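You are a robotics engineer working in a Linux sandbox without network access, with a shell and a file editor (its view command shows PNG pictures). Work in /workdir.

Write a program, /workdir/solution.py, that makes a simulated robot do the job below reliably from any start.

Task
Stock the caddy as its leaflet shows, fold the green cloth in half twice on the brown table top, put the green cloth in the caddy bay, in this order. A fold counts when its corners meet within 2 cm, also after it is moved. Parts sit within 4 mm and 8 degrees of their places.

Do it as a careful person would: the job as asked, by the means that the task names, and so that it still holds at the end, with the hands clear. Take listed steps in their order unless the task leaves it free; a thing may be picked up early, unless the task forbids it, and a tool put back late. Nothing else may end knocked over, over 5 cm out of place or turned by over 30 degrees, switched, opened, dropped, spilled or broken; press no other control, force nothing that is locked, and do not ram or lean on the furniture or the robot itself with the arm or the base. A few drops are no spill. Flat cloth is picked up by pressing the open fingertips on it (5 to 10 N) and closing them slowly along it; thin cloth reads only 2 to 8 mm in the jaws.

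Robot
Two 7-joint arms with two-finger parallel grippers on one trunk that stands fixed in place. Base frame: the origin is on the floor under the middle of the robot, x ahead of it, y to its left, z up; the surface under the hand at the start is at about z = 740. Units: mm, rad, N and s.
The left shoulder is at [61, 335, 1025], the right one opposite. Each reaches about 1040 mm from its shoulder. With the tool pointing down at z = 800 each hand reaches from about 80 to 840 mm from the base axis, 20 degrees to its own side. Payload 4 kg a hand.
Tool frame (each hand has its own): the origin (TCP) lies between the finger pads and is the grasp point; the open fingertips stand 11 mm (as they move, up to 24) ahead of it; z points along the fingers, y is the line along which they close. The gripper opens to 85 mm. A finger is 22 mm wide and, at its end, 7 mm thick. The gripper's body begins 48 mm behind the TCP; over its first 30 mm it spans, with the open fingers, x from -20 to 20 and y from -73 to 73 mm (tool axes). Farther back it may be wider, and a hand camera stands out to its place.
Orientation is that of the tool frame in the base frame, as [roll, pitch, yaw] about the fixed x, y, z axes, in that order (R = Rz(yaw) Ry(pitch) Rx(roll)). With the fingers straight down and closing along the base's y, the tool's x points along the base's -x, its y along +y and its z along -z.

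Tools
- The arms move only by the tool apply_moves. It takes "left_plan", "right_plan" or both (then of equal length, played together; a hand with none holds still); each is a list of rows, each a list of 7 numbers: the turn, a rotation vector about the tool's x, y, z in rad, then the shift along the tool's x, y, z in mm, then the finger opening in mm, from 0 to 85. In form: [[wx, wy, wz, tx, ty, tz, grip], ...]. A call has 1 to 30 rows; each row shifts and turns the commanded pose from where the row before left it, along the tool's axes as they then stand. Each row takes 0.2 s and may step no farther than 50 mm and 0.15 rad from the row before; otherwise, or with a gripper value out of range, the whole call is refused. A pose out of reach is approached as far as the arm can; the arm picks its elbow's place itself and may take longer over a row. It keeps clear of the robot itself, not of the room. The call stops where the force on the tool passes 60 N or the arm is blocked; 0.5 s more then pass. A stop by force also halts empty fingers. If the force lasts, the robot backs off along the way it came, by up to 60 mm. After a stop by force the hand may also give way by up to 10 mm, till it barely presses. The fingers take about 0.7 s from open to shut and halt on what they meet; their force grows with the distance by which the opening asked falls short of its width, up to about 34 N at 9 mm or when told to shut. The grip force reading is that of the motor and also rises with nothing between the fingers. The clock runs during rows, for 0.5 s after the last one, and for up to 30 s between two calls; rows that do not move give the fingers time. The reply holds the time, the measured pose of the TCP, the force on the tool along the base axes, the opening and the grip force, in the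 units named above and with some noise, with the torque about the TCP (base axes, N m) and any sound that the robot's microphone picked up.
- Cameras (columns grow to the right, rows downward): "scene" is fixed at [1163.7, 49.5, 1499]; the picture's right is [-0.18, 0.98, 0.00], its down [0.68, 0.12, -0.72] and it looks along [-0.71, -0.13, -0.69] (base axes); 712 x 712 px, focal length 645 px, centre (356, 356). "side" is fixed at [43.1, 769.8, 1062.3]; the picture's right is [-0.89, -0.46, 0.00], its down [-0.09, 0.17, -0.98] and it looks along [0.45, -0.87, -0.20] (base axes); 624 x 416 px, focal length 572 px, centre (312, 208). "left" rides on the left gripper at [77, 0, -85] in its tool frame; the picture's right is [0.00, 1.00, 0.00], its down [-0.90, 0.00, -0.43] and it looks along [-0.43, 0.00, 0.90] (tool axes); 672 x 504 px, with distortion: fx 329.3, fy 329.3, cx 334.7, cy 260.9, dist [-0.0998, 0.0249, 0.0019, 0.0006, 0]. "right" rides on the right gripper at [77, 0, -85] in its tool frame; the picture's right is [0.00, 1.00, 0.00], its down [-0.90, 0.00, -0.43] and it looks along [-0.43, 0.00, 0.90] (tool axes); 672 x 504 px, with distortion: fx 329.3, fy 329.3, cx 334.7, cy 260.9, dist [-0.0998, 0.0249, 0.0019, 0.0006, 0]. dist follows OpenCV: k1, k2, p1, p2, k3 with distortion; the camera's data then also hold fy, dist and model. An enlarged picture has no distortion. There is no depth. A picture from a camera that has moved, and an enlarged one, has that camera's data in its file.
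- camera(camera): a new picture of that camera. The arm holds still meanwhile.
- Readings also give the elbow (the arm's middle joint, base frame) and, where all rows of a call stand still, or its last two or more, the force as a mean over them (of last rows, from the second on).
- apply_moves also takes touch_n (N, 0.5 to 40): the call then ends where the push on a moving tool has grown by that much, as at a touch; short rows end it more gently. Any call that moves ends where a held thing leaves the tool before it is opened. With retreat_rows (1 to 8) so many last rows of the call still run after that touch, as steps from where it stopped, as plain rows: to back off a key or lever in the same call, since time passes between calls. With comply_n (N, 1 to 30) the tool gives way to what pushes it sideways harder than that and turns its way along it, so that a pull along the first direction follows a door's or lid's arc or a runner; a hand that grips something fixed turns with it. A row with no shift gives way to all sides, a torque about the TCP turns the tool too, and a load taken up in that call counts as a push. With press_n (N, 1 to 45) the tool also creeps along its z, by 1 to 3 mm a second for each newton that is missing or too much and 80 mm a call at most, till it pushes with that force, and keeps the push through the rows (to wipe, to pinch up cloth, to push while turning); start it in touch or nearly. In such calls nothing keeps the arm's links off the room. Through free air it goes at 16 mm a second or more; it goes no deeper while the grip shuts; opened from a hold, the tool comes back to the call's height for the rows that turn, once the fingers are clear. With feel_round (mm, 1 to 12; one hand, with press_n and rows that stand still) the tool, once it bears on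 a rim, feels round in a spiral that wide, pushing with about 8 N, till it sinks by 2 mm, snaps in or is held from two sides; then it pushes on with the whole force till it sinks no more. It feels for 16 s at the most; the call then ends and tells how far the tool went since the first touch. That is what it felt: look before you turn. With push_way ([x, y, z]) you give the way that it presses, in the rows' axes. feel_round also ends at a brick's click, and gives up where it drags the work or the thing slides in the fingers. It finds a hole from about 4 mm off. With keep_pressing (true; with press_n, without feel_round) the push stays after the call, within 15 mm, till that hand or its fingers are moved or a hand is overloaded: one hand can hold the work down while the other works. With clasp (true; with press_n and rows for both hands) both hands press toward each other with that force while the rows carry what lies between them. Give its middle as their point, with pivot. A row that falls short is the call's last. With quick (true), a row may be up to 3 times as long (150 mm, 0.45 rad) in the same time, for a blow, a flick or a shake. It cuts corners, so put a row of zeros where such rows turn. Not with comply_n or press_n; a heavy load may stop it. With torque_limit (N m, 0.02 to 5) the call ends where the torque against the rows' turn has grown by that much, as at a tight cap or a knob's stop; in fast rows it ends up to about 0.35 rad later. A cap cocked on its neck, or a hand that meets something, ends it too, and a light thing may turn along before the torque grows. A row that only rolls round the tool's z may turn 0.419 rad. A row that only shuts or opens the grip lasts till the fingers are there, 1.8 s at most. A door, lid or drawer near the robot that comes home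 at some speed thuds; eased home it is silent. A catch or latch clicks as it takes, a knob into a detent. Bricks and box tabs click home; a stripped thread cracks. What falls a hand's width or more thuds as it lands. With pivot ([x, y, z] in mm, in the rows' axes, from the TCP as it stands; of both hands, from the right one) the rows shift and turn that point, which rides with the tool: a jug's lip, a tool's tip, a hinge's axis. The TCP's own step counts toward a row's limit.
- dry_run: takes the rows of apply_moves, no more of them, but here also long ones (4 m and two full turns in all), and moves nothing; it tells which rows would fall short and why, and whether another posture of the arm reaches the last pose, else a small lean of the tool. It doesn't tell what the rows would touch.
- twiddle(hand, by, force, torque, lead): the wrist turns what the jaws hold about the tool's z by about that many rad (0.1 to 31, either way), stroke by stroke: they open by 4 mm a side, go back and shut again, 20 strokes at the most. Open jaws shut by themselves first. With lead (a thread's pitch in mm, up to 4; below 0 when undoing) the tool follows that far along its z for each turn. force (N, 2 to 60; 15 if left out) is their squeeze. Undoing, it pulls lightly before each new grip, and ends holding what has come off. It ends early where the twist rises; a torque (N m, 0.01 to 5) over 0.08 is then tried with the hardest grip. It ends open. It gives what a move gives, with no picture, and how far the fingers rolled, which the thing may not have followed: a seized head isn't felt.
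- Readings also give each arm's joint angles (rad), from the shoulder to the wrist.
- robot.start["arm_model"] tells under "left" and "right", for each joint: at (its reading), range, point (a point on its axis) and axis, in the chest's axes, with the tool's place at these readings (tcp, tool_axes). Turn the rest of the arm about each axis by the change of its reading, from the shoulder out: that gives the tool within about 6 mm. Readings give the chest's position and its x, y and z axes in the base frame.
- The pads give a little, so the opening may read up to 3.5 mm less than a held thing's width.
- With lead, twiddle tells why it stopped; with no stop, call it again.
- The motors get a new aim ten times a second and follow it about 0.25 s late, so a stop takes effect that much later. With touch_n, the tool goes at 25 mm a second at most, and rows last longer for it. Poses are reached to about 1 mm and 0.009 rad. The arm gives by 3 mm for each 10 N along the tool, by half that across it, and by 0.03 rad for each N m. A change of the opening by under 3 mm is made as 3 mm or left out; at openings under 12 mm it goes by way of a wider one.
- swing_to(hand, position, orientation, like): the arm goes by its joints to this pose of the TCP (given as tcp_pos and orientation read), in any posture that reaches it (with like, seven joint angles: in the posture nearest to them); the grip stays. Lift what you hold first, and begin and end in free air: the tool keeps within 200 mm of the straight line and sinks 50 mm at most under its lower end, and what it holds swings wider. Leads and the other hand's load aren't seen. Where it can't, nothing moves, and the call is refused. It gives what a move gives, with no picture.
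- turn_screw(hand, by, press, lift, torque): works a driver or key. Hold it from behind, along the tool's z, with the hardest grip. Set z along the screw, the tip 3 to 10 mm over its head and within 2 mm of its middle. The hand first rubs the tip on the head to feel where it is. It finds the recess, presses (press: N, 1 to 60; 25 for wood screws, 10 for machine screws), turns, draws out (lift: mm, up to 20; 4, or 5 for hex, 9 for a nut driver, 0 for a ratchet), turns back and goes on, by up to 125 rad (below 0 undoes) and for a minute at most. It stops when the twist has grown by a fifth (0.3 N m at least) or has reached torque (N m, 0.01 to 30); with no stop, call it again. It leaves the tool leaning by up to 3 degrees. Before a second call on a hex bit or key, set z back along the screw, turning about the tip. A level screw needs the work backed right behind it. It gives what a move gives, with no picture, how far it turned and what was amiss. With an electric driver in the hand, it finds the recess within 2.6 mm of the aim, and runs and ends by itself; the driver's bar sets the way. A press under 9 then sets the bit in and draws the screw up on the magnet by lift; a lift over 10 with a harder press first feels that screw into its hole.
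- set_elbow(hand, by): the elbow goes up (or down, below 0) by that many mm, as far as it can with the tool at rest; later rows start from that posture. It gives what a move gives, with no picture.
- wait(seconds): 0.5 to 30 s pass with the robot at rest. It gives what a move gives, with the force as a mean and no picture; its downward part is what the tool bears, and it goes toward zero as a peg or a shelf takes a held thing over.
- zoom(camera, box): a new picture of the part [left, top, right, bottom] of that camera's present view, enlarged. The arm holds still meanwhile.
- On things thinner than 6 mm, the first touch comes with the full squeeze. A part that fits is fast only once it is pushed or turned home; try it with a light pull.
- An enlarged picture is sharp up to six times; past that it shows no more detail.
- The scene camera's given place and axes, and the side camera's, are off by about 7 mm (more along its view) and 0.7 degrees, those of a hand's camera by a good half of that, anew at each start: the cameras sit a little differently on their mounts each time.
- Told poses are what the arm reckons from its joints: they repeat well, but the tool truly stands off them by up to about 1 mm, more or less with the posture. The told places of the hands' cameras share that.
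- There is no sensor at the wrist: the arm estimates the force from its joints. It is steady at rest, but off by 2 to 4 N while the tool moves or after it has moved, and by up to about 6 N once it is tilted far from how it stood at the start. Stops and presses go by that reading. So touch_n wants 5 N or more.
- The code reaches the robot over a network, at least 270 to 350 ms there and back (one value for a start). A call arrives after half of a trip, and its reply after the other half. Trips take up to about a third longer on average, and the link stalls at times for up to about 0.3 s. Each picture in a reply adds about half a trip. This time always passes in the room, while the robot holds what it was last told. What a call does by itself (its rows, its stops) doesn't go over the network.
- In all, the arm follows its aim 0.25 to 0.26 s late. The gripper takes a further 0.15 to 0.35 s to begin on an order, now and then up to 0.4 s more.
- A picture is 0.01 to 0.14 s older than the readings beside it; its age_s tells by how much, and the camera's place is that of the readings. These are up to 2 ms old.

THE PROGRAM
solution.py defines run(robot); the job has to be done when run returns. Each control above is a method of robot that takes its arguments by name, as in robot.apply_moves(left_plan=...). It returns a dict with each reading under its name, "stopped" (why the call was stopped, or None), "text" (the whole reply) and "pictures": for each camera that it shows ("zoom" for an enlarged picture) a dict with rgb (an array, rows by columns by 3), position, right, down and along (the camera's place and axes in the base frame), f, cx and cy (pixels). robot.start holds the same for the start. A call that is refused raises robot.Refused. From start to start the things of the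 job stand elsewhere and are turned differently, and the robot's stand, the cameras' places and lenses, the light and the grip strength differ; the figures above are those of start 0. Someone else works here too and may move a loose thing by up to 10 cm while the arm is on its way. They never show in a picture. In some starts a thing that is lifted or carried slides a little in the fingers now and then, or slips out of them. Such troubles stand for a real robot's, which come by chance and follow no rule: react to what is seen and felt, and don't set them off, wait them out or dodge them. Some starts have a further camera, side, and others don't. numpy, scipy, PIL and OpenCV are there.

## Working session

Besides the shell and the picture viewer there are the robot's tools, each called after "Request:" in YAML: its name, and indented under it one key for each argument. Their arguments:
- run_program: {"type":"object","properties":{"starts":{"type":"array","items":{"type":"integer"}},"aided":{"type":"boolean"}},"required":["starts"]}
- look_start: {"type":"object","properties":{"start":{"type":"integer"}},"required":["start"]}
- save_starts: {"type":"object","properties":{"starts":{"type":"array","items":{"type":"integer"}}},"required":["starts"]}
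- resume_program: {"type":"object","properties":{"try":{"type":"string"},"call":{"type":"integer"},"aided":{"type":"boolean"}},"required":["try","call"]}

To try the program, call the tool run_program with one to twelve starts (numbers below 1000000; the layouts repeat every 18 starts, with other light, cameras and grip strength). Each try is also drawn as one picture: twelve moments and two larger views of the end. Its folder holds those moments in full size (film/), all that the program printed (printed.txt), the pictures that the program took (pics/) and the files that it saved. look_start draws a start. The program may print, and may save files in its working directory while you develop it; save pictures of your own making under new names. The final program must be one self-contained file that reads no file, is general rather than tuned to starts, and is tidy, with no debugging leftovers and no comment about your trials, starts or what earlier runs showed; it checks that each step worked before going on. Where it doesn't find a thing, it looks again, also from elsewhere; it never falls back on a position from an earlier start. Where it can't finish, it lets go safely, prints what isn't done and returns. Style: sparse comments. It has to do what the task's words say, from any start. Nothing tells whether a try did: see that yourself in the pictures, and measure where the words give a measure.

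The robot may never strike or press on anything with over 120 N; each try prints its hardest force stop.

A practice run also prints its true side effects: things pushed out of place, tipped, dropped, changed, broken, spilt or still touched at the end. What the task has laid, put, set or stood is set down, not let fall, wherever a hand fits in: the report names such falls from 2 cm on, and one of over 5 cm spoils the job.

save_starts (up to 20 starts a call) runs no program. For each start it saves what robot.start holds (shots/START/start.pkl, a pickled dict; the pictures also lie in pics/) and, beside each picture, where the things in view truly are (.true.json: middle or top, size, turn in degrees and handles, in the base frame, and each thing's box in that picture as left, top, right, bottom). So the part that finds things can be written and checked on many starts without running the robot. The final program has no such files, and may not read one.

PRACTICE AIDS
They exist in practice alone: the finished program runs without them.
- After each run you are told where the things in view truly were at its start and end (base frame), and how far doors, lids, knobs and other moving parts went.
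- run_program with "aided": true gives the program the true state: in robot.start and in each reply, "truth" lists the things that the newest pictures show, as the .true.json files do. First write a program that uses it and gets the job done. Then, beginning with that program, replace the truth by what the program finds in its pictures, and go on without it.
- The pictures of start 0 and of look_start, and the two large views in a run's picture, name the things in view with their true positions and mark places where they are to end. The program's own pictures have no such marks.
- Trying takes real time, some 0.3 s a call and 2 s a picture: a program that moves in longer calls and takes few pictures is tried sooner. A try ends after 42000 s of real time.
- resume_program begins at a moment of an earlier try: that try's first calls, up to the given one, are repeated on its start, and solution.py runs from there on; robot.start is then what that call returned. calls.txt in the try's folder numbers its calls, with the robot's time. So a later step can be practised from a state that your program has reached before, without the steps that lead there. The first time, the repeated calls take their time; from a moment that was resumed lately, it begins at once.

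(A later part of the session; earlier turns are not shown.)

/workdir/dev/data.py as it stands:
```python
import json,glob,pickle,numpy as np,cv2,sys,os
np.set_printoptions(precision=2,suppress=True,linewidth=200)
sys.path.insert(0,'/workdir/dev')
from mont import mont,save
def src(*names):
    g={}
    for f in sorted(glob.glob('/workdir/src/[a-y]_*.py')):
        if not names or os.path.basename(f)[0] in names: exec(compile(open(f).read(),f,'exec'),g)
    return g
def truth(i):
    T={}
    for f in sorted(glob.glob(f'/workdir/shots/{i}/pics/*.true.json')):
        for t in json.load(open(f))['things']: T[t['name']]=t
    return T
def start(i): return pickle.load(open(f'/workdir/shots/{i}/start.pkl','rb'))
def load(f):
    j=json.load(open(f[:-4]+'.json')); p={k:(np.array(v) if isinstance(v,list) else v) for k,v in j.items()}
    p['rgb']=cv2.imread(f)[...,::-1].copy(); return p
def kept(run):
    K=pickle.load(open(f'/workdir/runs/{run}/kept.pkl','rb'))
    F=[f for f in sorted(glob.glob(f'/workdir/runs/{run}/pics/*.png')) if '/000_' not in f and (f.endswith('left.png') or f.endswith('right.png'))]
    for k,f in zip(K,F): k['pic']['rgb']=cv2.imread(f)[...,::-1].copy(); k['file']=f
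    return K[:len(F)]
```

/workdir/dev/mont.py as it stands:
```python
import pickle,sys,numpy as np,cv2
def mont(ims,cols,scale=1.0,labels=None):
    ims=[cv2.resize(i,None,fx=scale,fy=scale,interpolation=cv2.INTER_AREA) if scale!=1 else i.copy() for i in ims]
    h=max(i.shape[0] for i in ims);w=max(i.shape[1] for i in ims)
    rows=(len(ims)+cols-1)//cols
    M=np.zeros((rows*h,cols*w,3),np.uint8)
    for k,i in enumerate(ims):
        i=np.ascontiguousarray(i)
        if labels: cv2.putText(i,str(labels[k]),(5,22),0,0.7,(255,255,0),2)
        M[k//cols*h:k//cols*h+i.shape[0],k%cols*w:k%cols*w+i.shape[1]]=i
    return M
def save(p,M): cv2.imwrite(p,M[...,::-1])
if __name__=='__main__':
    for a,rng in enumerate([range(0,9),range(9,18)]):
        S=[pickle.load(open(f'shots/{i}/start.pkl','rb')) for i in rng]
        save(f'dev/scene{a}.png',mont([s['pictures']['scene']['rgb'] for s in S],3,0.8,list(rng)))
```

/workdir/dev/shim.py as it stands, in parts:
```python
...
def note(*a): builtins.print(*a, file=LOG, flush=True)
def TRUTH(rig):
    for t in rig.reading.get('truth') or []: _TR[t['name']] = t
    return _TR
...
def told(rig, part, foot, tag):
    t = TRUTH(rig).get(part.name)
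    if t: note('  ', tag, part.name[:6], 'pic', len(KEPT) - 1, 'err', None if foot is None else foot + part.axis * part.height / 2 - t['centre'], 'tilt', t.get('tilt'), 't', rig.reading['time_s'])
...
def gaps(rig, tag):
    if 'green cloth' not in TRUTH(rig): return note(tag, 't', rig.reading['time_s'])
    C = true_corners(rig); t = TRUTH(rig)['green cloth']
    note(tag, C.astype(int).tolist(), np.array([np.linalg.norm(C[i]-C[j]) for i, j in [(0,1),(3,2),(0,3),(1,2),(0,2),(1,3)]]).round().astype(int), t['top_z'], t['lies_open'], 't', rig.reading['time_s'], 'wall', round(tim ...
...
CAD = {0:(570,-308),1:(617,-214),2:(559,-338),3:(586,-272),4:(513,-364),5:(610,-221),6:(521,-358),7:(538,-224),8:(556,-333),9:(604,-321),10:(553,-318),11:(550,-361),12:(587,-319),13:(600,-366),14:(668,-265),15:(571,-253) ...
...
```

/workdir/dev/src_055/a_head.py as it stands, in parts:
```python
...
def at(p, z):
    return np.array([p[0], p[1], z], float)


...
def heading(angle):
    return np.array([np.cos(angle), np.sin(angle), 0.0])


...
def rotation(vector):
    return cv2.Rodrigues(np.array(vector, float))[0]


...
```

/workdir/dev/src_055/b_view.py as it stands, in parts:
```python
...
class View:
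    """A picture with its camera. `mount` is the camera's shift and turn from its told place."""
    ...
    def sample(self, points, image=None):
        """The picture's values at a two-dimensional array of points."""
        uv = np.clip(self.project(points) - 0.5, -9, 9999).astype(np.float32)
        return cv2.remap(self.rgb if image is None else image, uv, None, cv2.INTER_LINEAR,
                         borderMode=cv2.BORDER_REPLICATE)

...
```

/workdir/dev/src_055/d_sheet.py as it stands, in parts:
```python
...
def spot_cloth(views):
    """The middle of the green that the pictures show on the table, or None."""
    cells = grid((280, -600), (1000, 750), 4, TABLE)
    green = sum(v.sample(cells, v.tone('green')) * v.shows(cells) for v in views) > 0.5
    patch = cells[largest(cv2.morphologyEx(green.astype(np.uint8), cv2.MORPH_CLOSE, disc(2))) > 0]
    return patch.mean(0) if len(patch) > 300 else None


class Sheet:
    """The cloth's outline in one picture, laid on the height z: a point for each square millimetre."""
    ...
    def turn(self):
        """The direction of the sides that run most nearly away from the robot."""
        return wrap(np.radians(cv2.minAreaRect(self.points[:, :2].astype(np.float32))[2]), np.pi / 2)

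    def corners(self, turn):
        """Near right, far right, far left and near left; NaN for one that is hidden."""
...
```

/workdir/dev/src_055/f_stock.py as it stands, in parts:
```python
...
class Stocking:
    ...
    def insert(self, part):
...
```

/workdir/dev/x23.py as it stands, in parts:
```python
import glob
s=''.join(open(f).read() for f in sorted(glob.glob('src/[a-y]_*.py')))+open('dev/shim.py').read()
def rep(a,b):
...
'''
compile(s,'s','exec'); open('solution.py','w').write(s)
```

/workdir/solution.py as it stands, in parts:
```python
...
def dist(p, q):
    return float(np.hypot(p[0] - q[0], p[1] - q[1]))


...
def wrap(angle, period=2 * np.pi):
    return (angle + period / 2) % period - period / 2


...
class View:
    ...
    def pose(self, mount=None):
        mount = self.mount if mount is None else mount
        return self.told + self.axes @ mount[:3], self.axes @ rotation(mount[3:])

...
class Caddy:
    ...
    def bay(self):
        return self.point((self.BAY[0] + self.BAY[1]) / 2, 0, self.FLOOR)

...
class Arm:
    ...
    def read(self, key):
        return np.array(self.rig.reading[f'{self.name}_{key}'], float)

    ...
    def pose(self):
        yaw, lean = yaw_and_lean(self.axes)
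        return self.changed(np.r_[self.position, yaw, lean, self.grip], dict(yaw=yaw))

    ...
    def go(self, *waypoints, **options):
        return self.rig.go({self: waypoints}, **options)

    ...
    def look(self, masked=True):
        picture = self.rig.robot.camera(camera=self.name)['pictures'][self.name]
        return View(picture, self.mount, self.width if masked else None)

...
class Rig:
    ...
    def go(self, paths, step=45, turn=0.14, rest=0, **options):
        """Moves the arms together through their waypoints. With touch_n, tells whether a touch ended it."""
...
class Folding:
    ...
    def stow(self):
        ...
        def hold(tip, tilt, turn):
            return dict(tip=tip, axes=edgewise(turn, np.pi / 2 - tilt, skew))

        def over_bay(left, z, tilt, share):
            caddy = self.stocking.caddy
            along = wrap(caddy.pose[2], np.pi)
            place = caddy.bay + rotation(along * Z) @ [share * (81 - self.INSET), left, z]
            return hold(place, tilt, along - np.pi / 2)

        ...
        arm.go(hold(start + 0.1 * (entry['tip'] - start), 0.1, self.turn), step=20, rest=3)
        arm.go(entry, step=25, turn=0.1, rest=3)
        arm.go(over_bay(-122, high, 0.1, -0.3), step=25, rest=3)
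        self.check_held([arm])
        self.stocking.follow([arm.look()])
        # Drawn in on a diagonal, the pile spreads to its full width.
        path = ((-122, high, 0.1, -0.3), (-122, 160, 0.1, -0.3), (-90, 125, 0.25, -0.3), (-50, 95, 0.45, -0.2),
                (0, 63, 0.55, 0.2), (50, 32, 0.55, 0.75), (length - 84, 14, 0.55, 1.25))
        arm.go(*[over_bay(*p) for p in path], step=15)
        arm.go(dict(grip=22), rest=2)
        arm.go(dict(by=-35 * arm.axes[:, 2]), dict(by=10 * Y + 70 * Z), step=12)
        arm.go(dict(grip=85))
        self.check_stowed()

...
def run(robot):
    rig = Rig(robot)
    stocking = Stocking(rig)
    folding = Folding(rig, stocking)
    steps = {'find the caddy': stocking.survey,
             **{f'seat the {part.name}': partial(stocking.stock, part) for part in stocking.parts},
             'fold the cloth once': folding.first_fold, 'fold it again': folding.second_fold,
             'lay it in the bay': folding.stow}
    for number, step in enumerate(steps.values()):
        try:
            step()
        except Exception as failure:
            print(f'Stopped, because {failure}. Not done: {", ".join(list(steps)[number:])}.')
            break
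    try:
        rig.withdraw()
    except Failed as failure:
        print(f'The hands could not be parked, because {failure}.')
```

View /workdir/dev/a.png

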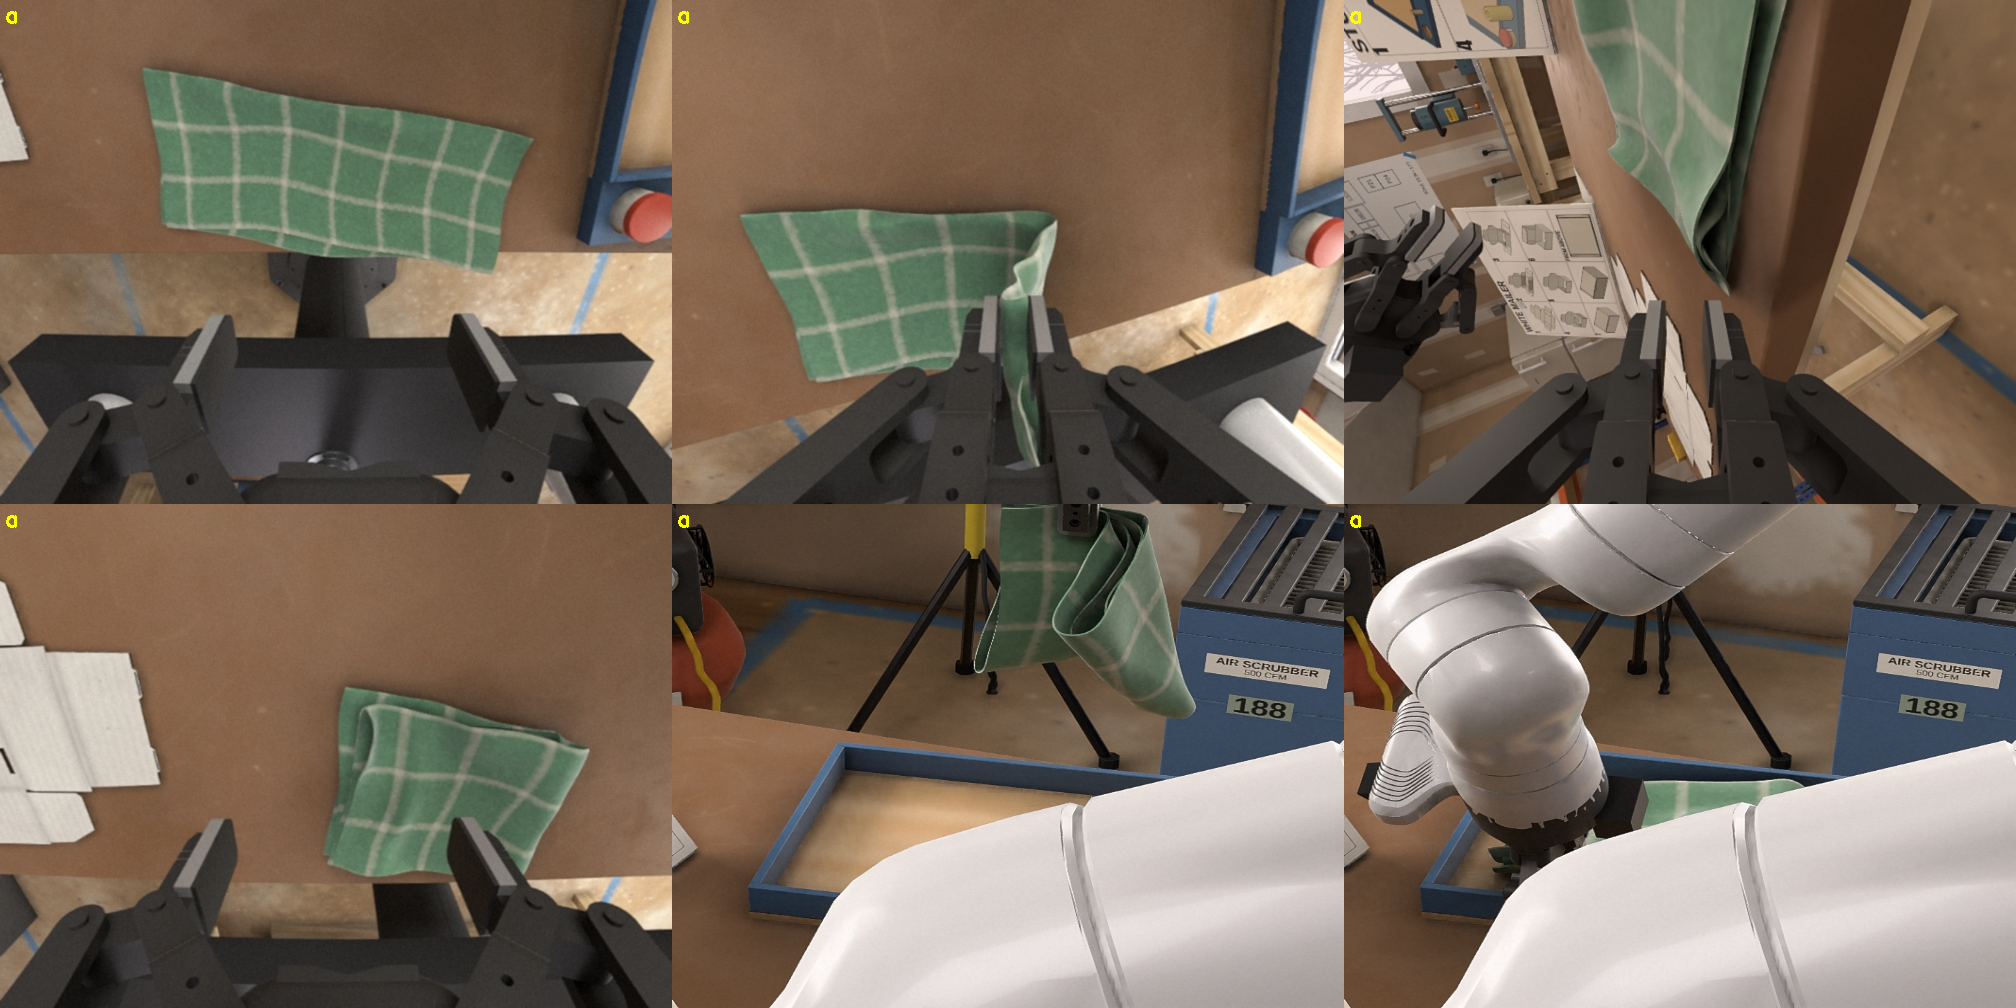

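```bash
cd /workdir && cat > dev/t115.py <<'E'
import sys; sys.path.insert(0,'dev')
from data import *
g=src(); g['note']=lambda *a:None; globals().update(g)
ims=[];lab=[]
for r in sorted(glob.glob('runs/056_*'))[:3]:
    got={}
    for f in sorted(glob.glob(r+'/pics/*left.png'))[1:]:
        v=View(load(f),None,85); p=spot_cloth([v])
        if p is None or v.told[2]<1030: continue
        try: s=Sheet(v,p,742)
        except Exception: continue
        k=round(np.log2(305*365/s.area))
        got.setdefault(k,(v,s))
    for k in (0,1):
        v,s=got[k]; t=s.turn()
        a,b=np.meshgrid(np.arange(180,-180,-0.7),np.arange(210,-210,-0.7),indexing='ij')
        im=v.sample(at(s.centre,742)+a[...,None]*heading(t)+b[...,None]*heading(t+np.pi/2)).astype(np.uint8).copy()
        C=(s.corners(t)-s.centre)@rotation(t*Z); px=np.c_[(210-C[:,1])/.7,(180-C[:,0])/.7]
        cv2.polylines(im,[px.astype(np.int32)],True,(255,255,0),1)
        ims.append(im); lab.append(r[-3:])
save('dev/a.png',mont(ims[0::2]+ims[1::2],3,1,lab))
E
python3 dev/t115.py
```

```text
(no output)
```

View /workdir/dev/a.png

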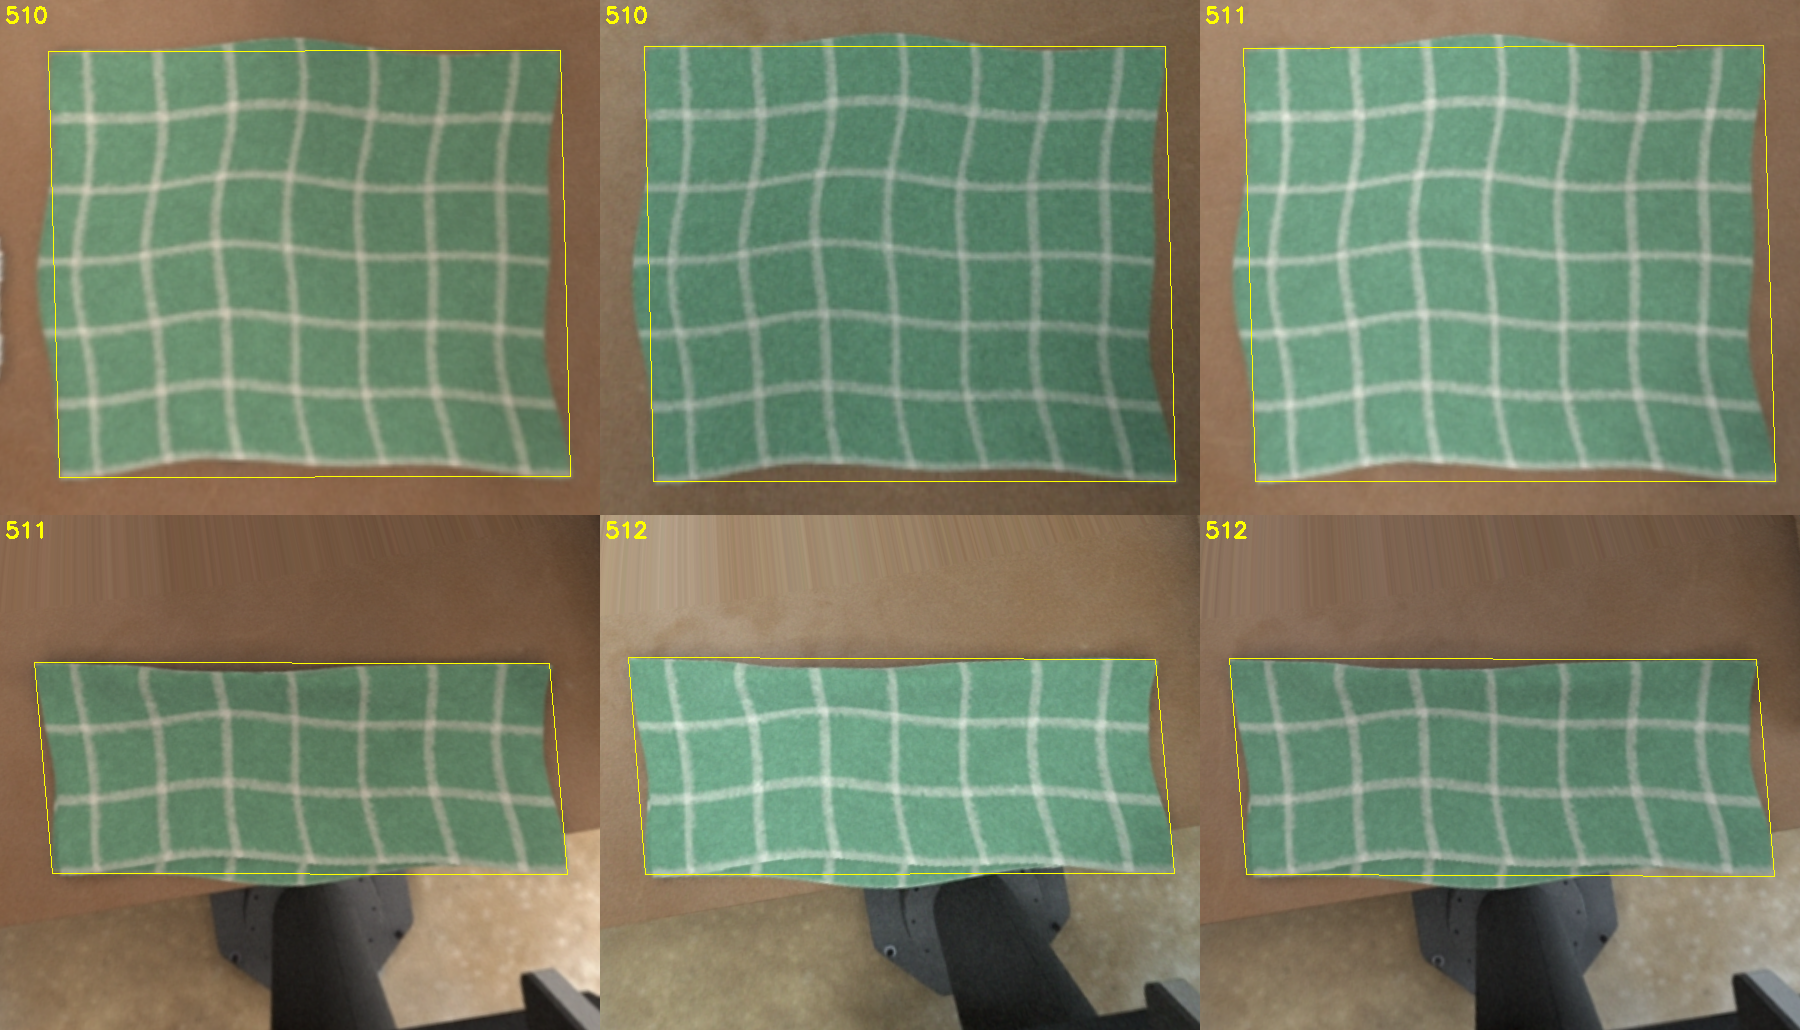

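```bash
cd /workdir && cat > dev/x24.py <<'E'
import glob
s=''.join(open(f).read() for f in sorted(glob.glob('src/[a-y]_*.py')))+open('dev/shim.py').read()
def rep(a,b):
    global s
    assert s.count(a)==1,a; s=s.replace(a,b)
rep("             **{f'seat the {part.name}': partial(stocking.stock, part) for part in stocking.parts},\n","")
rep("        arm.go(*[over_bay(*p) for p in path], step=15)\n","        experiment(self, hold, high)\n")
s+='''
def experiment(job, hold, high):
    rig, arm, caddy = job.rig, job.rig.right, job.stocking.caddy
    k = min(CAD, key=lambda k: dist(CAD[k], {t['name']: t for t in rig.robot.start['truth']}.get('blue caddy', TRUTH(rig)['blue caddy'])['centre']))
    along = wrap(caddy.pose[2], np.pi)
    note('BAY', caddy.bay.tolist(), along)
    def P(x, left, z, tilt, yaw=0):
        return hold(caddy.bay + rotation(along * Z) @ [x, left, z], tilt, along - np.pi / 2 + yaw)
    base = ((-122, high, 0.1), (-122, 160, 0.1), (-90, 125, 0.25), (-50, 95, 0.45), (0, 63, 0.55), (50, 32, 0.55), (43, 14, 0.55))
    inside = ((-70, high, 0.1), (-70, 165, 0.1), (-65, 125, 0.2), (-35, 90, 0.4), (0, 58, 0.55), (32, 30, 0.55), (43, 14, 0.55))
    xs = (-12, -12, -12, -8, 8, 31, 51); zero = (0,) * 7
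    V = dict(A=(base, xs, zero), B=(base, (-12, -12, 10, 32, 46, 51, 51), zero), C=(base, (-25, -25, -25, -25, -15, 25, 62), zero),
             D=(base, xs, (-.3, -.3, -.3, -.3, -.3, -.2, -.1)), E=(base, xs, (.3, .3, .3, .3, .3, .2, .1)), F=(inside, xs, zero))
    names = 'ABCDEF' * 2; order = names[k % 6:k % 6 + 6]
    if k // 6 % 2: order = order[::-1]
    order += order[0]
    for n, name in enumerate(order):
        path, xx, yaws = V[name]
        try:
            arm.go(*[P(x, *p, yaw) for x, p, yaw in zip(xx, path, yaws)], step=15)
            arm.look(); note('LAY', name, len(KEPT) - 1); gaps(rig, 'L')
            x, yaw = xx[-1], yaws[-1]
            act = 'pqr'[(n + k // 2) % 3]
            if act == 'p': arm.go(P(x + 15, 43, 14, 0.55, yaw), step=6)
            if act == 'q': arm.go(P(x, 20, 62, 0.55, yaw), P(x - 35, 0, 85, 0.45, yaw), P(x - 25, 25, 50, 0.55, yaw), P(x + 10, 43, 14, 0.55, yaw), step=15)
            if act == 'r': arm.go(P(x, 20, 62, 0.55, yaw), P(x + 35, 0, 85, 0.45, yaw), P(x + 25, 25, 50, 0.55, yaw), P(x, 43, 14, 0.55, yaw), step=15)
            arm.look(); note('ACT', act, len(KEPT) - 1); gaps(rig, 'M')
            if n < 6:
                arm.go(P(x - 10, 15, 80, 0.45), P(10, -40, 160, 0.2), P(-12, -80, high, 0.1), step=30, rest=3)
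        except Mishap as e:
            note('MISHAP', e); return
'''
compile(s,'s','exec'); open('solution.py','w').write(s)
E
python3 dev/x24.py
```

```text
(no output)
```

Request:
run_program:
  starts: [522,523,524,525,526,527,528,529,530,531,532,533]
  aided: true

```text
start 522: the program ran to its end; ended at 311 s after 127 calls; force stops 0; side effects: none; picture: runs/057_start522/film.png
truly, at the start (base frame, mm): blue caddy middle [570.0, -308.0, 773.0], turned -90.0 degrees; filler tub middle [717.0, -26.0, 761.0], turned 116.0 degrees; roller sleeve middle [703.0, -115.0, 778.0], turned -26.0 degrees; stain bottle middle [401.0, -156.0, 773.0], turned 150.0 degrees; green cloth middle [547.0, 122.0, 741.0], its own corners [[386.0, -67.0, 741.0], [691.0, -67.0, 741.0], [699.0, 298.0, 741.0], [394.0, 298.0, 741.0]], 100% lying open; brown table top top [680.0, 225.0, 740.0], turned -90.0 degrees; caddy bay top [605.0, -308.0, 746.0], turned -90.0 degrees; white mailer right inner wall middle [490.0, 387.0, 741.0], turned to 0.0 degrees (shut 90.0, open 0.0)
truly, at the end (base frame, mm): blue caddy middle [570.0, -308.0, 773.0], turned -90.0 degrees; filler tub middle [717.0, -26.0, 761.0], turned 116.0 degrees; roller sleeve middle [703.0, -115.0, 778.0], turned -26.0 degrees; stain bottle middle [401.0, -156.0, 773.0], turned 150.0 degrees; green cloth middle [625.0, -308.0, 754.0], its own corners [[714.0, -234.0, 748.0], [706.0, -241.0, 753.0], [705.0, -233.0, 747.0], [702.0, -235.0, 749.0]], 24% lying open; brown table top top [680.0, 225.0, 740.0], turned -90.0 degrees; caddy bay top [605.0, -308.0, 746.0], turned -90.0 degrees; white mailer right front ear middle [405.0, 460.0, 741.0], turned to -0.0 degrees (shut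 90.0, open 0.0); white mailer front wall middle [404.0, 570.0, 741.0], turned to 0.0 degrees (shut 90.0, open 0.0); white mailer right outer wall middle [490.0, 452.0, 741.0], turned to -0.0 degrees (shut 90.0, open 0.0); white mailer right wall top middle [490.0, 419.0, 741.0], turned to 0.0 degrees (shut 90.0, open 0.0); white mailer middle [490.0, 570.0, 741.0], turned -90.0 degrees; white mailer right inner wall middle [490.0, 387.0, 741.0], turned to 0.0 degrees (shut 90.0, open 0.0); white mailer right back ear middle [574.0, 460.0, 741.0], turned to 0.0 degrees (shut 90.0, open 0.0); white mailer left front ear middle [405.0, 680.0, 741.0], turned to -0.0 degrees (shut 90.0, open 0.0); white mailer back wall middle [576.0, 570.0, 741.0], turned to -0.0 degrees (shut 90.0, open 0.0)
truly, parts that move: white mailer right inner wall turns from 90 (shut) to 0 (open) degrees: 0 at the start, 0 to 0 on the way, 0 at the end; white mailer right front ear turns from 90 (shut) to 0 (open) degrees: -0 at the start, -0 to -0 on the way, -0 at the end; white mailer front wall turns from 90 (shut) to 0 (open) degrees: 0 at the start, 0 to 0 on the way, 0 at the end; white mailer right outer wall turns from 90 (shut) to 0 (open) degrees: -0 at the start, -0 to -0 on the way, -0 at the end; white mailer right wall top turns from 90 (shut) to 0 (open) degrees: 0 at the start, 0 to 0 on the way, 0 at the end; white mailer right back ear turns from 90 (shut) to 0 (open) degrees: 0 at the start, 0 to 0 on the way, 0 at the end; white mailer left front ear turns from 90 (shut) to 0 (open) degrees: -0 at the start, -0 to -0 on the way, -0 at the end; white mailer back wall turns from 90 (shut) to 0 (open) degrees: -0 at the start, -0 to -0 on the way, -0 at the end

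start 523: the program ran to its end; ended at 358 s after 147 calls; force stops 0; side effects: none; picture: runs/057_start523/film.png
truly, at the start (base frame, mm): blue caddy middle [617.0, -213.0, 773.0], turned -86.0 degrees; filler tub middle [536.0, -36.0, 761.0], turned -29.0 degrees; roller sleeve middle [692.0, -16.0, 778.0], turned 94.0 degrees; stain bottle middle [608.0, -17.0, 773.0], turned 150.0 degrees; green cloth middle [673.0, 227.0, 742.0], its own corners [[555.0, 15.0, 741.0], [810.0, 69.0, 741.0], [796.0, 418.0, 742.0], [495.0, 375.0, 741.0]], 99% lying open; brown table top top [780.0, 325.0, 740.0], turned -90.0 degrees; caddy bay top [652.0, -211.0, 746.0], turned -86.0 degrees; white mailer right inner wall middle [590.0, 487.0, 741.0], turned to 0.0 degrees (shut 90.0, open 0.0)
truly, at the end (base frame, mm): blue caddy middle [617.0, -213.0, 773.0], turned -86.0 degrees; filler tub middle [594.0, -57.0, 761.0], turned -38.0 degrees; stain bottle middle [642.0, -13.0, 773.0], turned 154.0 degrees; green cloth middle [678.0, -216.0, 755.0], its own corners [[753.0, -132.0, 750.0], [746.0, -137.0, 752.0], [746.0, -132.0, 747.0], [742.0, -133.0, 749.0]], 25% lying open; brown table top top [780.0, 325.0, 740.0], turned -90.0 degrees; caddy bay top [652.0, -211.0, 746.0], turned -86.0 degrees; white mailer right front ear middle [505.0, 560.0, 741.0], turned to -0.0 degrees (shut 90.0, open 0.0); white mailer right inner wall middle [590.0, 487.0, 741.0], turned to 0.0 degrees (shut 90.0, open 0.0); white mailer right wall top middle [590.0, 519.0, 741.0], turned to 0.0 degrees (shut 90.0, open 0.0); white mailer right outer wall middle [590.0, 552.0, 741.0], turned to -0.0 degrees (shut 90.0, open 0.0); white mailer front wall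 middle [504.0, 670.0, 741.0], turned to 0.0 degrees (shut 90.0, open 0.0); white mailer middle [590.0, 670.0, 741.0], turned -90.0 degrees; white mailer right back ear middle [674.0, 560.0, 741.0], turned to 0.0 degrees (shut 90.0, open 0.0); white mailer left front ear middle [505.0, 780.0, 741.0], turned to -0.0 degrees (shut 90.0, open 0.0); white mailer back wall middle [676.0, 670.0, 741.0], turned to -0.0 degrees (shut 90.0, open 0.0)
truly, parts that move: white mailer right inner wall turns from 90 (shut) to 0 (open) degrees: 0 at the start, 0 to 0 on the way, 0 at the end; white mailer right front ear turns from 90 (shut) to 0 (open) degrees: -0 at the start, -0 to -0 on the way, -0 at the end; white mailer right wall top turns from 90 (shut) to 0 (open) degrees: 0 at the start, 0 to 0 on the way, 0 at the end; white mailer right outer wall turns from 90 (shut) to 0 (open) degrees: -0 at the start, -0 to -0 on the way, -0 at the end; white mailer front wall turns from 90 (shut) to 0 (open) degrees: 0 at the start, 0 to 0 on the way, 0 at the end; white mailer right back ear turns from 90 (shut) to 0 (open) degrees: 0 at the start, 0 to 0 on the way, 0 at the end; white mailer left front ear turns from 90 (shut) to 0 (open) degrees: -0 at the start, -0 to -0 on the way, -0 at the end; white mailer back wall turns from 90 (shut) to 0 (open) degrees: -0 at the start, -0 to -0 on the way, -0 at the end

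start 524: the program ran to its end; ended at 324 s after 129 calls; force stops 0; side effects: none; picture: runs/057_start524/film.png
truly, at the start (base frame, mm): blue caddy middle [559.0, -338.0, 773.0], turned 87.0 degrees; filler tub middle [486.0, -115.0, 761.0], turned -24.0 degrees; roller sleeve middle [725.0, -141.0, 778.0], turned 81.0 degrees; stain bottle middle [561.0, -146.0, 773.0], turned -150.0 degrees; green cloth middle [531.0, 128.0, 741.0], its own corners [[332.0, -22.0, 741.0], [630.0, -87.0, 741.0], [716.0, 267.0, 741.0], [418.0, 332.0, 741.0]], 100% lying open; brown table top top [680.0, 225.0, 740.0], turned -90.0 degrees; caddy bay top [524.0, -336.0, 746.0], turned 87.0 degrees; white mailer right inner wall middle [490.0, 387.0, 741.0], turned to 0.0 degrees (shut 90.0, open 0.0)
truly, at the end (base frame, mm): blue caddy middle [559.0, -338.0, 773.0], turned 87.0 degrees; filler tub middle [486.0, -115.0, 761.0], turned -24.0 degrees; roller sleeve middle [725.0, -141.0, 778.0], turned 81.0 degrees; stain bottle middle [561.0, -146.0, 773.0], turned -150.0 degrees; green cloth middle [552.0, -340.0, 754.0], its own corners [[643.0, -269.0, 749.0], [637.0, -275.0, 752.0], [640.0, -273.0, 747.0], [635.0, -273.0, 749.0]], 25% lying open; brown table top top [680.0, 225.0, 740.0], turned -90.0 degrees; caddy bay top [524.0, -336.0, 746.0], turned 87.0 degrees; white mailer right front ear middle [405.0, 460.0, 741.0], turned to -0.0 degrees (shut 90.0, open 0.0); white mailer front wall middle [404.0, 570.0, 741.0], turned to 0.0 degrees (shut 90.0, open 0.0); white mailer right outer wall middle [490.0, 452.0, 741.0], turned to -0.0 degrees (shut 90.0, open 0.0); white mailer right wall top middle [490.0, 419.0, 741.0], turned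 to 0.0 degrees (shut 90.0, open 0.0); white mailer middle [490.0, 570.0, 741.0], turned -90.0 degrees; white mailer right inner wall middle [490.0, 387.0, 741.0], turned to 0.0 degrees (shut 90.0, open 0.0); white mailer left front ear middle [405.0, 680.0, 741.0], turned to -0.0 degrees (shut 90.0, open 0.0); white mailer left outer wall middle [490.0, 688.0, 741.0], turned to -0.0 degrees (shut 90.0, open 0.0); white mailer left inner wall middle [490.0, 753.0, 741.0], turned to 0.0 degrees (shut 90.0, open 0.0)
truly, parts that move: white mailer right inner wall turns from 90 (shut) to 0 (open) degrees: 0 at the start, 0 to 0 on the way, 0 at the end; white mailer right front ear turns from 90 (shut) to 0 (open) degrees: -0 at the start, -0 to -0 on the way, -0 at the end; white mailer front wall turns from 90 (shut) to 0 (open) degrees: 0 at the start, 0 to 0 on the way, 0 at the end; white mailer right outer wall turns from 90 (shut) to 0 (open) degrees: -0 at the start, -0 to -0 on the way, -0 at the end; white mailer right wall top turns from 90 (shut) to 0 (open) degrees: 0 at the start, 0 to 0 on the way, 0 at the end; white mailer right back ear turns from 90 (shut) to 0 (open) degrees: 0 at the start, 0 to 0 on the way, 0 at the end; white mailer left front ear turns from 90 (shut) to 0 (open) degrees: -0 at the start, -0 to -0 on the way, -0 at the end; white mailer back wall turns from 90 (shut) to 0 (open) degrees: -0 at the start, -0 to -0 on the way, -0 at the end

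start 525: the program ran to its end; ended at 99 s after 36 calls; force stops 0; side effects: none; picture: runs/057_start525/film.png
truly, at the start (base frame, mm): blue caddy middle [586.0, -272.0, 773.0], turned 98.0 degrees; filler tub middle [480.0, -79.0, 761.0], turned -69.0 degrees; roller sleeve middle [788.0, -63.0, 778.0], turned -115.0 degrees; stain bottle middle [580.0, -102.0, 773.0], turned 115.0 degrees; green cloth middle [553.0, 152.0, 741.0], its own corners [[400.0, -44.0, 741.0], [705.0, -30.0, 741.0], [697.0, 334.0, 741.0], [393.0, 321.0, 741.0]], 100% lying open; brown table top top [730.0, 275.0, 740.0], turned -90.0 degrees; caddy bay top [551.0, -276.0, 746.0], turned 98.0 degrees
truly, at the end (base frame, mm): blue caddy middle [586.0, -272.0, 773.0], turned 98.0 degrees; filler tub middle [531.0, -80.0, 761.0], turned -69.0 degrees; roller sleeve middle [788.0, -63.0, 778.0], turned -115.0 degrees; stain bottle middle [580.0, -102.0, 773.0], turned 115.0 degrees; green cloth middle [452.0, 80.0, 742.0], its own corners [[356.0, -103.0, 743.0], [362.0, -97.0, 738.0], [404.0, 266.0, 741.0], [400.0, 260.0, 742.0]], 53% lying open; brown table top top [730.0, 275.0, 740.0], turned -90.0 degrees; caddy bay top [551.0, -276.0, 746.0], turned 98.0 degrees; white mailer right front ear middle [455.0, 510.0, 741.0], turned to -0.0 degrees (shut 90.0, open 0.0); white mailer front wall middle [454.0, 620.0, 741.0], turned to 0.0 degrees (shut 90.0, open 0.0); white mailer right wall top middle [540.0, 469.0, 741.0], turned to 0.0 degrees (shut 90.0, open 0.0); white mailer right outer wall middle [540.0, 502.0, 741.0], turned to -0.0 degrees (shut 90.0, open 0.0); white mailer right inner wall middle [540.0, 437.0, 741.0], turned to 0.0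 degrees (shut 90.0, open 0.0); white mailer middle [540.0, 620.0, 741.0], turned -90.0 degrees; white mailer right back ear middle [624.0, 510.0, 741.0], turned to 0.0 degrees (shut 90.0, open 0.0); white mailer left front ear middle [455.0, 730.0, 741.0], turned to -0.0 degrees (shut 90.0, open 0.0); white mailer back wall middle [626.0, 620.0, 741.0], turned to -0.0 degrees (shut 90.0, open 0.0)
truly, parts that move: white mailer right front ear turns from 90 (shut) to 0 (open) degrees: -0 at the start, -0 to -0 on the way, -0 at the end; white mailer front wall turns from 90 (shut) to 0 (open) degrees: 0 at the start, 0 to 0 on the way, 0 at the end; white mailer right wall top turns from 90 (shut) to 0 (open) degrees: 0 at the start, 0 to 0 on the way, 0 at the end; white mailer right outer wall turns from 90 (shut) to 0 (open) degrees: -0 at the start, -0 to -0 on the way, -0 at the end; white mailer right inner wall turns from 90 (shut) to 0 (open) degrees: 0 at the start, 0 to 0 on the way, 0 at the end; white mailer right back ear turns from 90 (shut) to 0 (open) degrees: 0 at the start, 0 to 0 on the way, 0 at the end; white mailer left front ear turns from 90 (shut) to 0 (open) degrees: -0 at the start, -0 to -0 on the way, -0 at the end; white mailer back wall turns from 90 (shut) to 0 (open) degrees: -0 at the start, -0 to -0 on the way, -0 at the end
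Stopped, because the right hand fell short of a pose. Not done: fold the cloth once, fold it again, lay it in the bay.

start 526: the program ran to its end; ended at 317 s after 127 calls; force stops 0; side effects: none; picture: runs/057_start526/film.png
truly, at the start (base frame, mm): blue caddy middle [513.0, -364.0, 773.0], turned -91.0 degrees; filler tub middle [706.0, -125.0, 761.0], turned 80.0 degrees; roller sleeve middle [653.0, -205.0, 778.0], turned -27.0 degrees; stain bottle middle [496.0, -170.0, 773.0], turned 81.0 degrees; green cloth middle [586.0, 98.0, 741.0], its own corners [[415.0, -83.0, 741.0], [719.0, -98.0, 741.0], [746.0, 266.0, 741.0], [441.0, 281.0, 741.0]], 100% lying open; brown table top top [680.0, 175.0, 740.0], turned -90.0 degrees; caddy bay top [548.0, -364.0, 746.0], turned -91.0 degrees; white mailer right inner wall middle [490.0, 337.0, 741.0], turned to 0.0 degrees (shut 90.0, open 0.0); white mailer right wall top middle [490.0, 369.0, 741.0], turned to 0.0 degrees (shut 90.0, open 0.0); white mailer right outer wall middle [490.0, 402.0, 741.0], turned to -0.0 degrees (shut 90.0, open 0.0); white mailer right front ear middle [405.0, 410.0, 741.0], turned to -0.0 degrees (shut 90.0, open 0.0); white mailer right back ear middle [575.0, 410.0, 741.0], turned to 0.0 degrees (shut 90.0, open 0.0)
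truly, at the end (base frame, mm): blue caddy middle [513.0, -364.0, 773.0], turned -91.0 degrees; filler tub middle [706.0, -125.0, 761.0], turned 80.0 degrees; roller sleeve middle [653.0, -205.0, 778.0], turned -27.0 degrees; stain bottle middle [502.0, -165.0, 773.0], turned 89.0 degrees; green cloth middle [577.0, -374.0, 755.0], its own corners [[647.0, -291.0, 748.0], [639.0, -296.0, 752.0], [642.0, -296.0, 747.0], [636.0, -296.0, 749.0]], 22% lying open; brown table top top [680.0, 175.0, 740.0], turned -90.0 degrees; caddy bay top [548.0, -364.0, 746.0], turned -91.0 degrees; white mailer front wall middle [404.0, 520.0, 741.0], turned to 0.0 degrees (shut 90.0, open 0.0); white mailer right front ear middle [405.0, 410.0, 741.0], turned to -0.0 degrees (shut 90.0, open 0.0); white mailer middle [490.0, 520.0, 741.0], turned -90.0 degrees; white mailer right outer wall middle [490.0, 402.0, 741.0], turned to -0.0 degrees (shut 90.0, open 0.0); white mailer left front ear middle [405.0, 630.0, 741.0], turned to -0.0 degrees (shut 90.0, open 0.0); white mailer right wall top middle [490.0, 369.0, 741.0], turned to 0.0 degrees (shut 90.0, open 0.0); white mailer right inner wall middle [490.0, 337.0, 741.0], turned to 0.0 degrees (shut 90.0, open 0.0); white mailer left outer wall middle [490.0, 638.0, 741.0], turned to -0.0 degrees (shut 90.0, open 0.0); white mailer back wall middle [576.0, 520.0, 741.0], turned to -0.0 degrees (shut 90.0, open 0.0)
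truly, parts that move: white mailer right inner wall turns from 90 (shut) to 0 (open) degrees: 0 at the start, 0 to 0 on the way, 0 at the end; white mailer right wall top turns from 90 (shut) to 0 (open) degrees: 0 at the start, 0 to 0 on the way, 0 at the end; white mailer right outer wall turns from 90 (shut) to 0 (open) degrees: -0 at the start, -0 to -0 on the way, -0 at the end; white mailer right front ear turns from 90 (shut) to 0 (open) degrees: -0 at the start, -0 to -0 on the way, -0 at the end; white mailer right back ear turns from 90 (shut) to 0 (open) degrees: 0 at the start, 0 to 0 on the way, 0 at the end; white mailer front wall turns from 90 (shut) to 0 (open) degrees: 0 at the start, 0 to 0 on the way, 0 at the end; white mailer back wall turns from 90 (shut) to 0 (open) degrees: -0 at the start, -0 to -0 on the way, -0 at the end; white mailer lid turns from 90 (shut) to 0 (open) degrees: -0 at the start, -0 to -0 on the way, -0 at the end

start 527: the program ran to its end; ended at 314 s after 127 calls; force stops 0; side effects: none; picture: runs/057_start527/film.png
truly, at the start (base frame, mm): blue caddy middle [610.0, -221.0, 773.0], turned -94.0 degrees; filler tub middle [632.0, -48.0, 761.0], turned -83.0 degrees; roller sleeve middle [514.0, -35.0, 778.0], turned -174.0 degrees; stain bottle middle [711.0, -20.0, 773.0], turned -94.0 degrees; green cloth middle [573.0, 241.0, 741.0], its own corners [[412.0, 51.0, 741.0], [717.0, 53.0, 741.0], [723.0, 418.0, 741.0], [418.0, 415.0, 741.0]], 100% lying open; brown table top top [730.0, 325.0, 740.0], turned -90.0 degrees; caddy bay top [645.0, -223.0, 746.0], turned -94.0 degrees
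truly, at the end (base frame, mm): blue caddy middle [610.0, -221.0, 773.0], turned -94.0 degrees; filler tub middle [633.0, -49.0, 761.0], turned -82.0 degrees; roller sleeve middle [589.0, -44.0, 778.0], turned -163.0 degrees; stain bottle middle [711.0, -20.0, 773.0], turned -94.0 degrees; green cloth middle [672.0, -228.0, 756.0], its own corners [[748.0, -158.0, 749.0], [743.0, -163.0, 751.0], [742.0, -158.0, 747.0], [738.0, -160.0, 749.0]], 21% lying open; brown table top top [730.0, 325.0, 740.0], turned -90.0 degrees; caddy bay top [645.0, -223.0, 746.0], turned -94.0 degrees; white mailer right front ear middle [455.0, 560.0, 741.0], turned to -0.0 degrees (shut 90.0, open 0.0); white mailer right inner wall middle [540.0, 487.0, 741.0], turned to 0.0 degrees (shut 90.0, open 0.0); white mailer right wall top middle [540.0, 519.0, 741.0], turned to 0.0 degrees (shut 90.0, open 0.0); white mailer right outer wall middle [540.0, 552.0, 741.0], turned to -0.0 degrees (shut 90.0, open 0.0); white mailer front wall middle [454.0, 670.0, 741.0], turned to 0.0 degrees (shut 90.0, open 0.0); white mailer middle [540.0, 670.0, 741.0], turned -90.0 degrees; white mailer right back ear middle [625.0, 560.0, 741.0], turned to 0.0 degrees (shut 90.0, open 0.0); white mailer left front ear middle [455.0, 780.0, 741.0], turned to -0.0 degrees (shut 90.0, open 0.0); white mailer back wall middle [626.0, 670.0, 741.0], turned to -0.0 degrees (shut 90.0, open 0.0)
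truly, parts that move: white mailer right front ear turns from 90 (shut) to 0 (open) degrees: -0 at the start, -0 to -0 on the way, -0 at the end; white mailer right inner wall turns from 90 (shut) to 0 (open) degrees: 0 at the start, 0 to 0 on the way, 0 at the end; white mailer right wall top turns from 90 (shut) to 0 (open) degrees: 0 at the start, 0 to 0 on the way, 0 at the end; white mailer right outer wall turns from 90 (shut) to 0 (open) degrees: -0 at the start, -0 to -0 on the way, -0 at the end; white mailer front wall turns from 90 (shut) to 0 (open) degrees: 0 at the start, 0 to 0 on the way, 0 at the end; white mailer right back ear turns from 90 (shut) to 0 (open) degrees: 0 at the start, 0 to 0 on the way, 0 at the end; white mailer left front ear turns from 90 (shut) to 0 (open) degrees: -0 at the start, -0 to -0 on the way, -0 at the end; white mailer back wall turns from 90 (shut) to 0 (open) degrees: -0 at the start, -0 to -0 on the way, -0 at the end

start 528: the program ran to its end; ended at 310 s after 127 calls; force stops 0; side effects: none; picture: runs/057_start528/film.png
truly, at the start (base frame, mm): blue caddy middle [521.0, -358.0, 773.0], turned -84.0 degrees; filler tub middle [379.0, -185.0, 761.0], turned -3.0 degrees; roller sleeve middle [668.0, -193.0, 778.0], turned 33.0 degrees; stain bottle middle [540.0, -196.0, 773.0], turned -97.0 degrees; green cloth middle [527.0, 93.0, 741.0], its own corners [[371.0, -101.0, 741.0], [676.0, -91.0, 741.0], [672.0, 273.0, 741.0], [368.0, 263.0, 741.0]], 100% lying open; brown table top top [680.0, 175.0, 740.0], turned -90.0 degrees; caddy bay top [556.0, -354.0, 746.0], turned -84.0 degrees; white mailer right inner wall middle [490.0, 337.0, 741.0], turned to 0.0 degrees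 (shut 90.0, open 0.0)
truly, at the end (base frame, mm): blue caddy middle [521.0, -358.0, 773.0], turned -84.0 degrees; filler tub middle [376.0, -191.0, 761.0], turned -4.0 degrees; roller sleeve middle [668.0, -193.0, 778.0], turned 33.0 degrees; stain bottle middle [540.0, -196.0, 773.0], turned -97.0 degrees; green cloth middle [580.0, -351.0, 754.0], its own corners [[661.0, -271.0, 748.0], [653.0, -276.0, 751.0], [650.0, -268.0, 747.0], [647.0, -271.0, 749.0]], 24% lying open; brown table top top [680.0, 175.0, 740.0], turned -90.0 degrees; caddy bay top [556.0, -354.0, 746.0], turned -84.0 degrees; white mailer front wall middle [404.0, 520.0, 741.0], turned to 0.0 degrees (shut 90.0, open 0.0); white mailer right front ear middle [405.0, 410.0, 741.0], turned to -0.0 degrees (shut 90.0, open 0.0); white mailer middle [490.0, 520.0, 741.0], turned -90.0 degrees; white mailer right outer wall middle [490.0, 402.0, 741.0], turned to -0.0 degrees (shut 90.0, open 0.0); white mailer left front ear middle [405.0, 630.0, 741.0], turned to -0.0 degrees (shut 90.0, open 0.0); white mailer right wall top middle [490.0, 369.0, 741.0], turned to 0.0 degrees (shut 90.0, open 0.0); white mailer right inner wall middle [490.0, 337.0, 741.0], turned to 0.0 degrees (shut 90.0, open 0.0); white mailer left outer wall middle [490.0, 638.0, 741.0], turned to -0.0 degrees (shut 90.0, open 0.0); white mailer back wall middle [576.0, 520.0, 741.0], turned to -0.0 degrees (shut 90.0, open 0.0)
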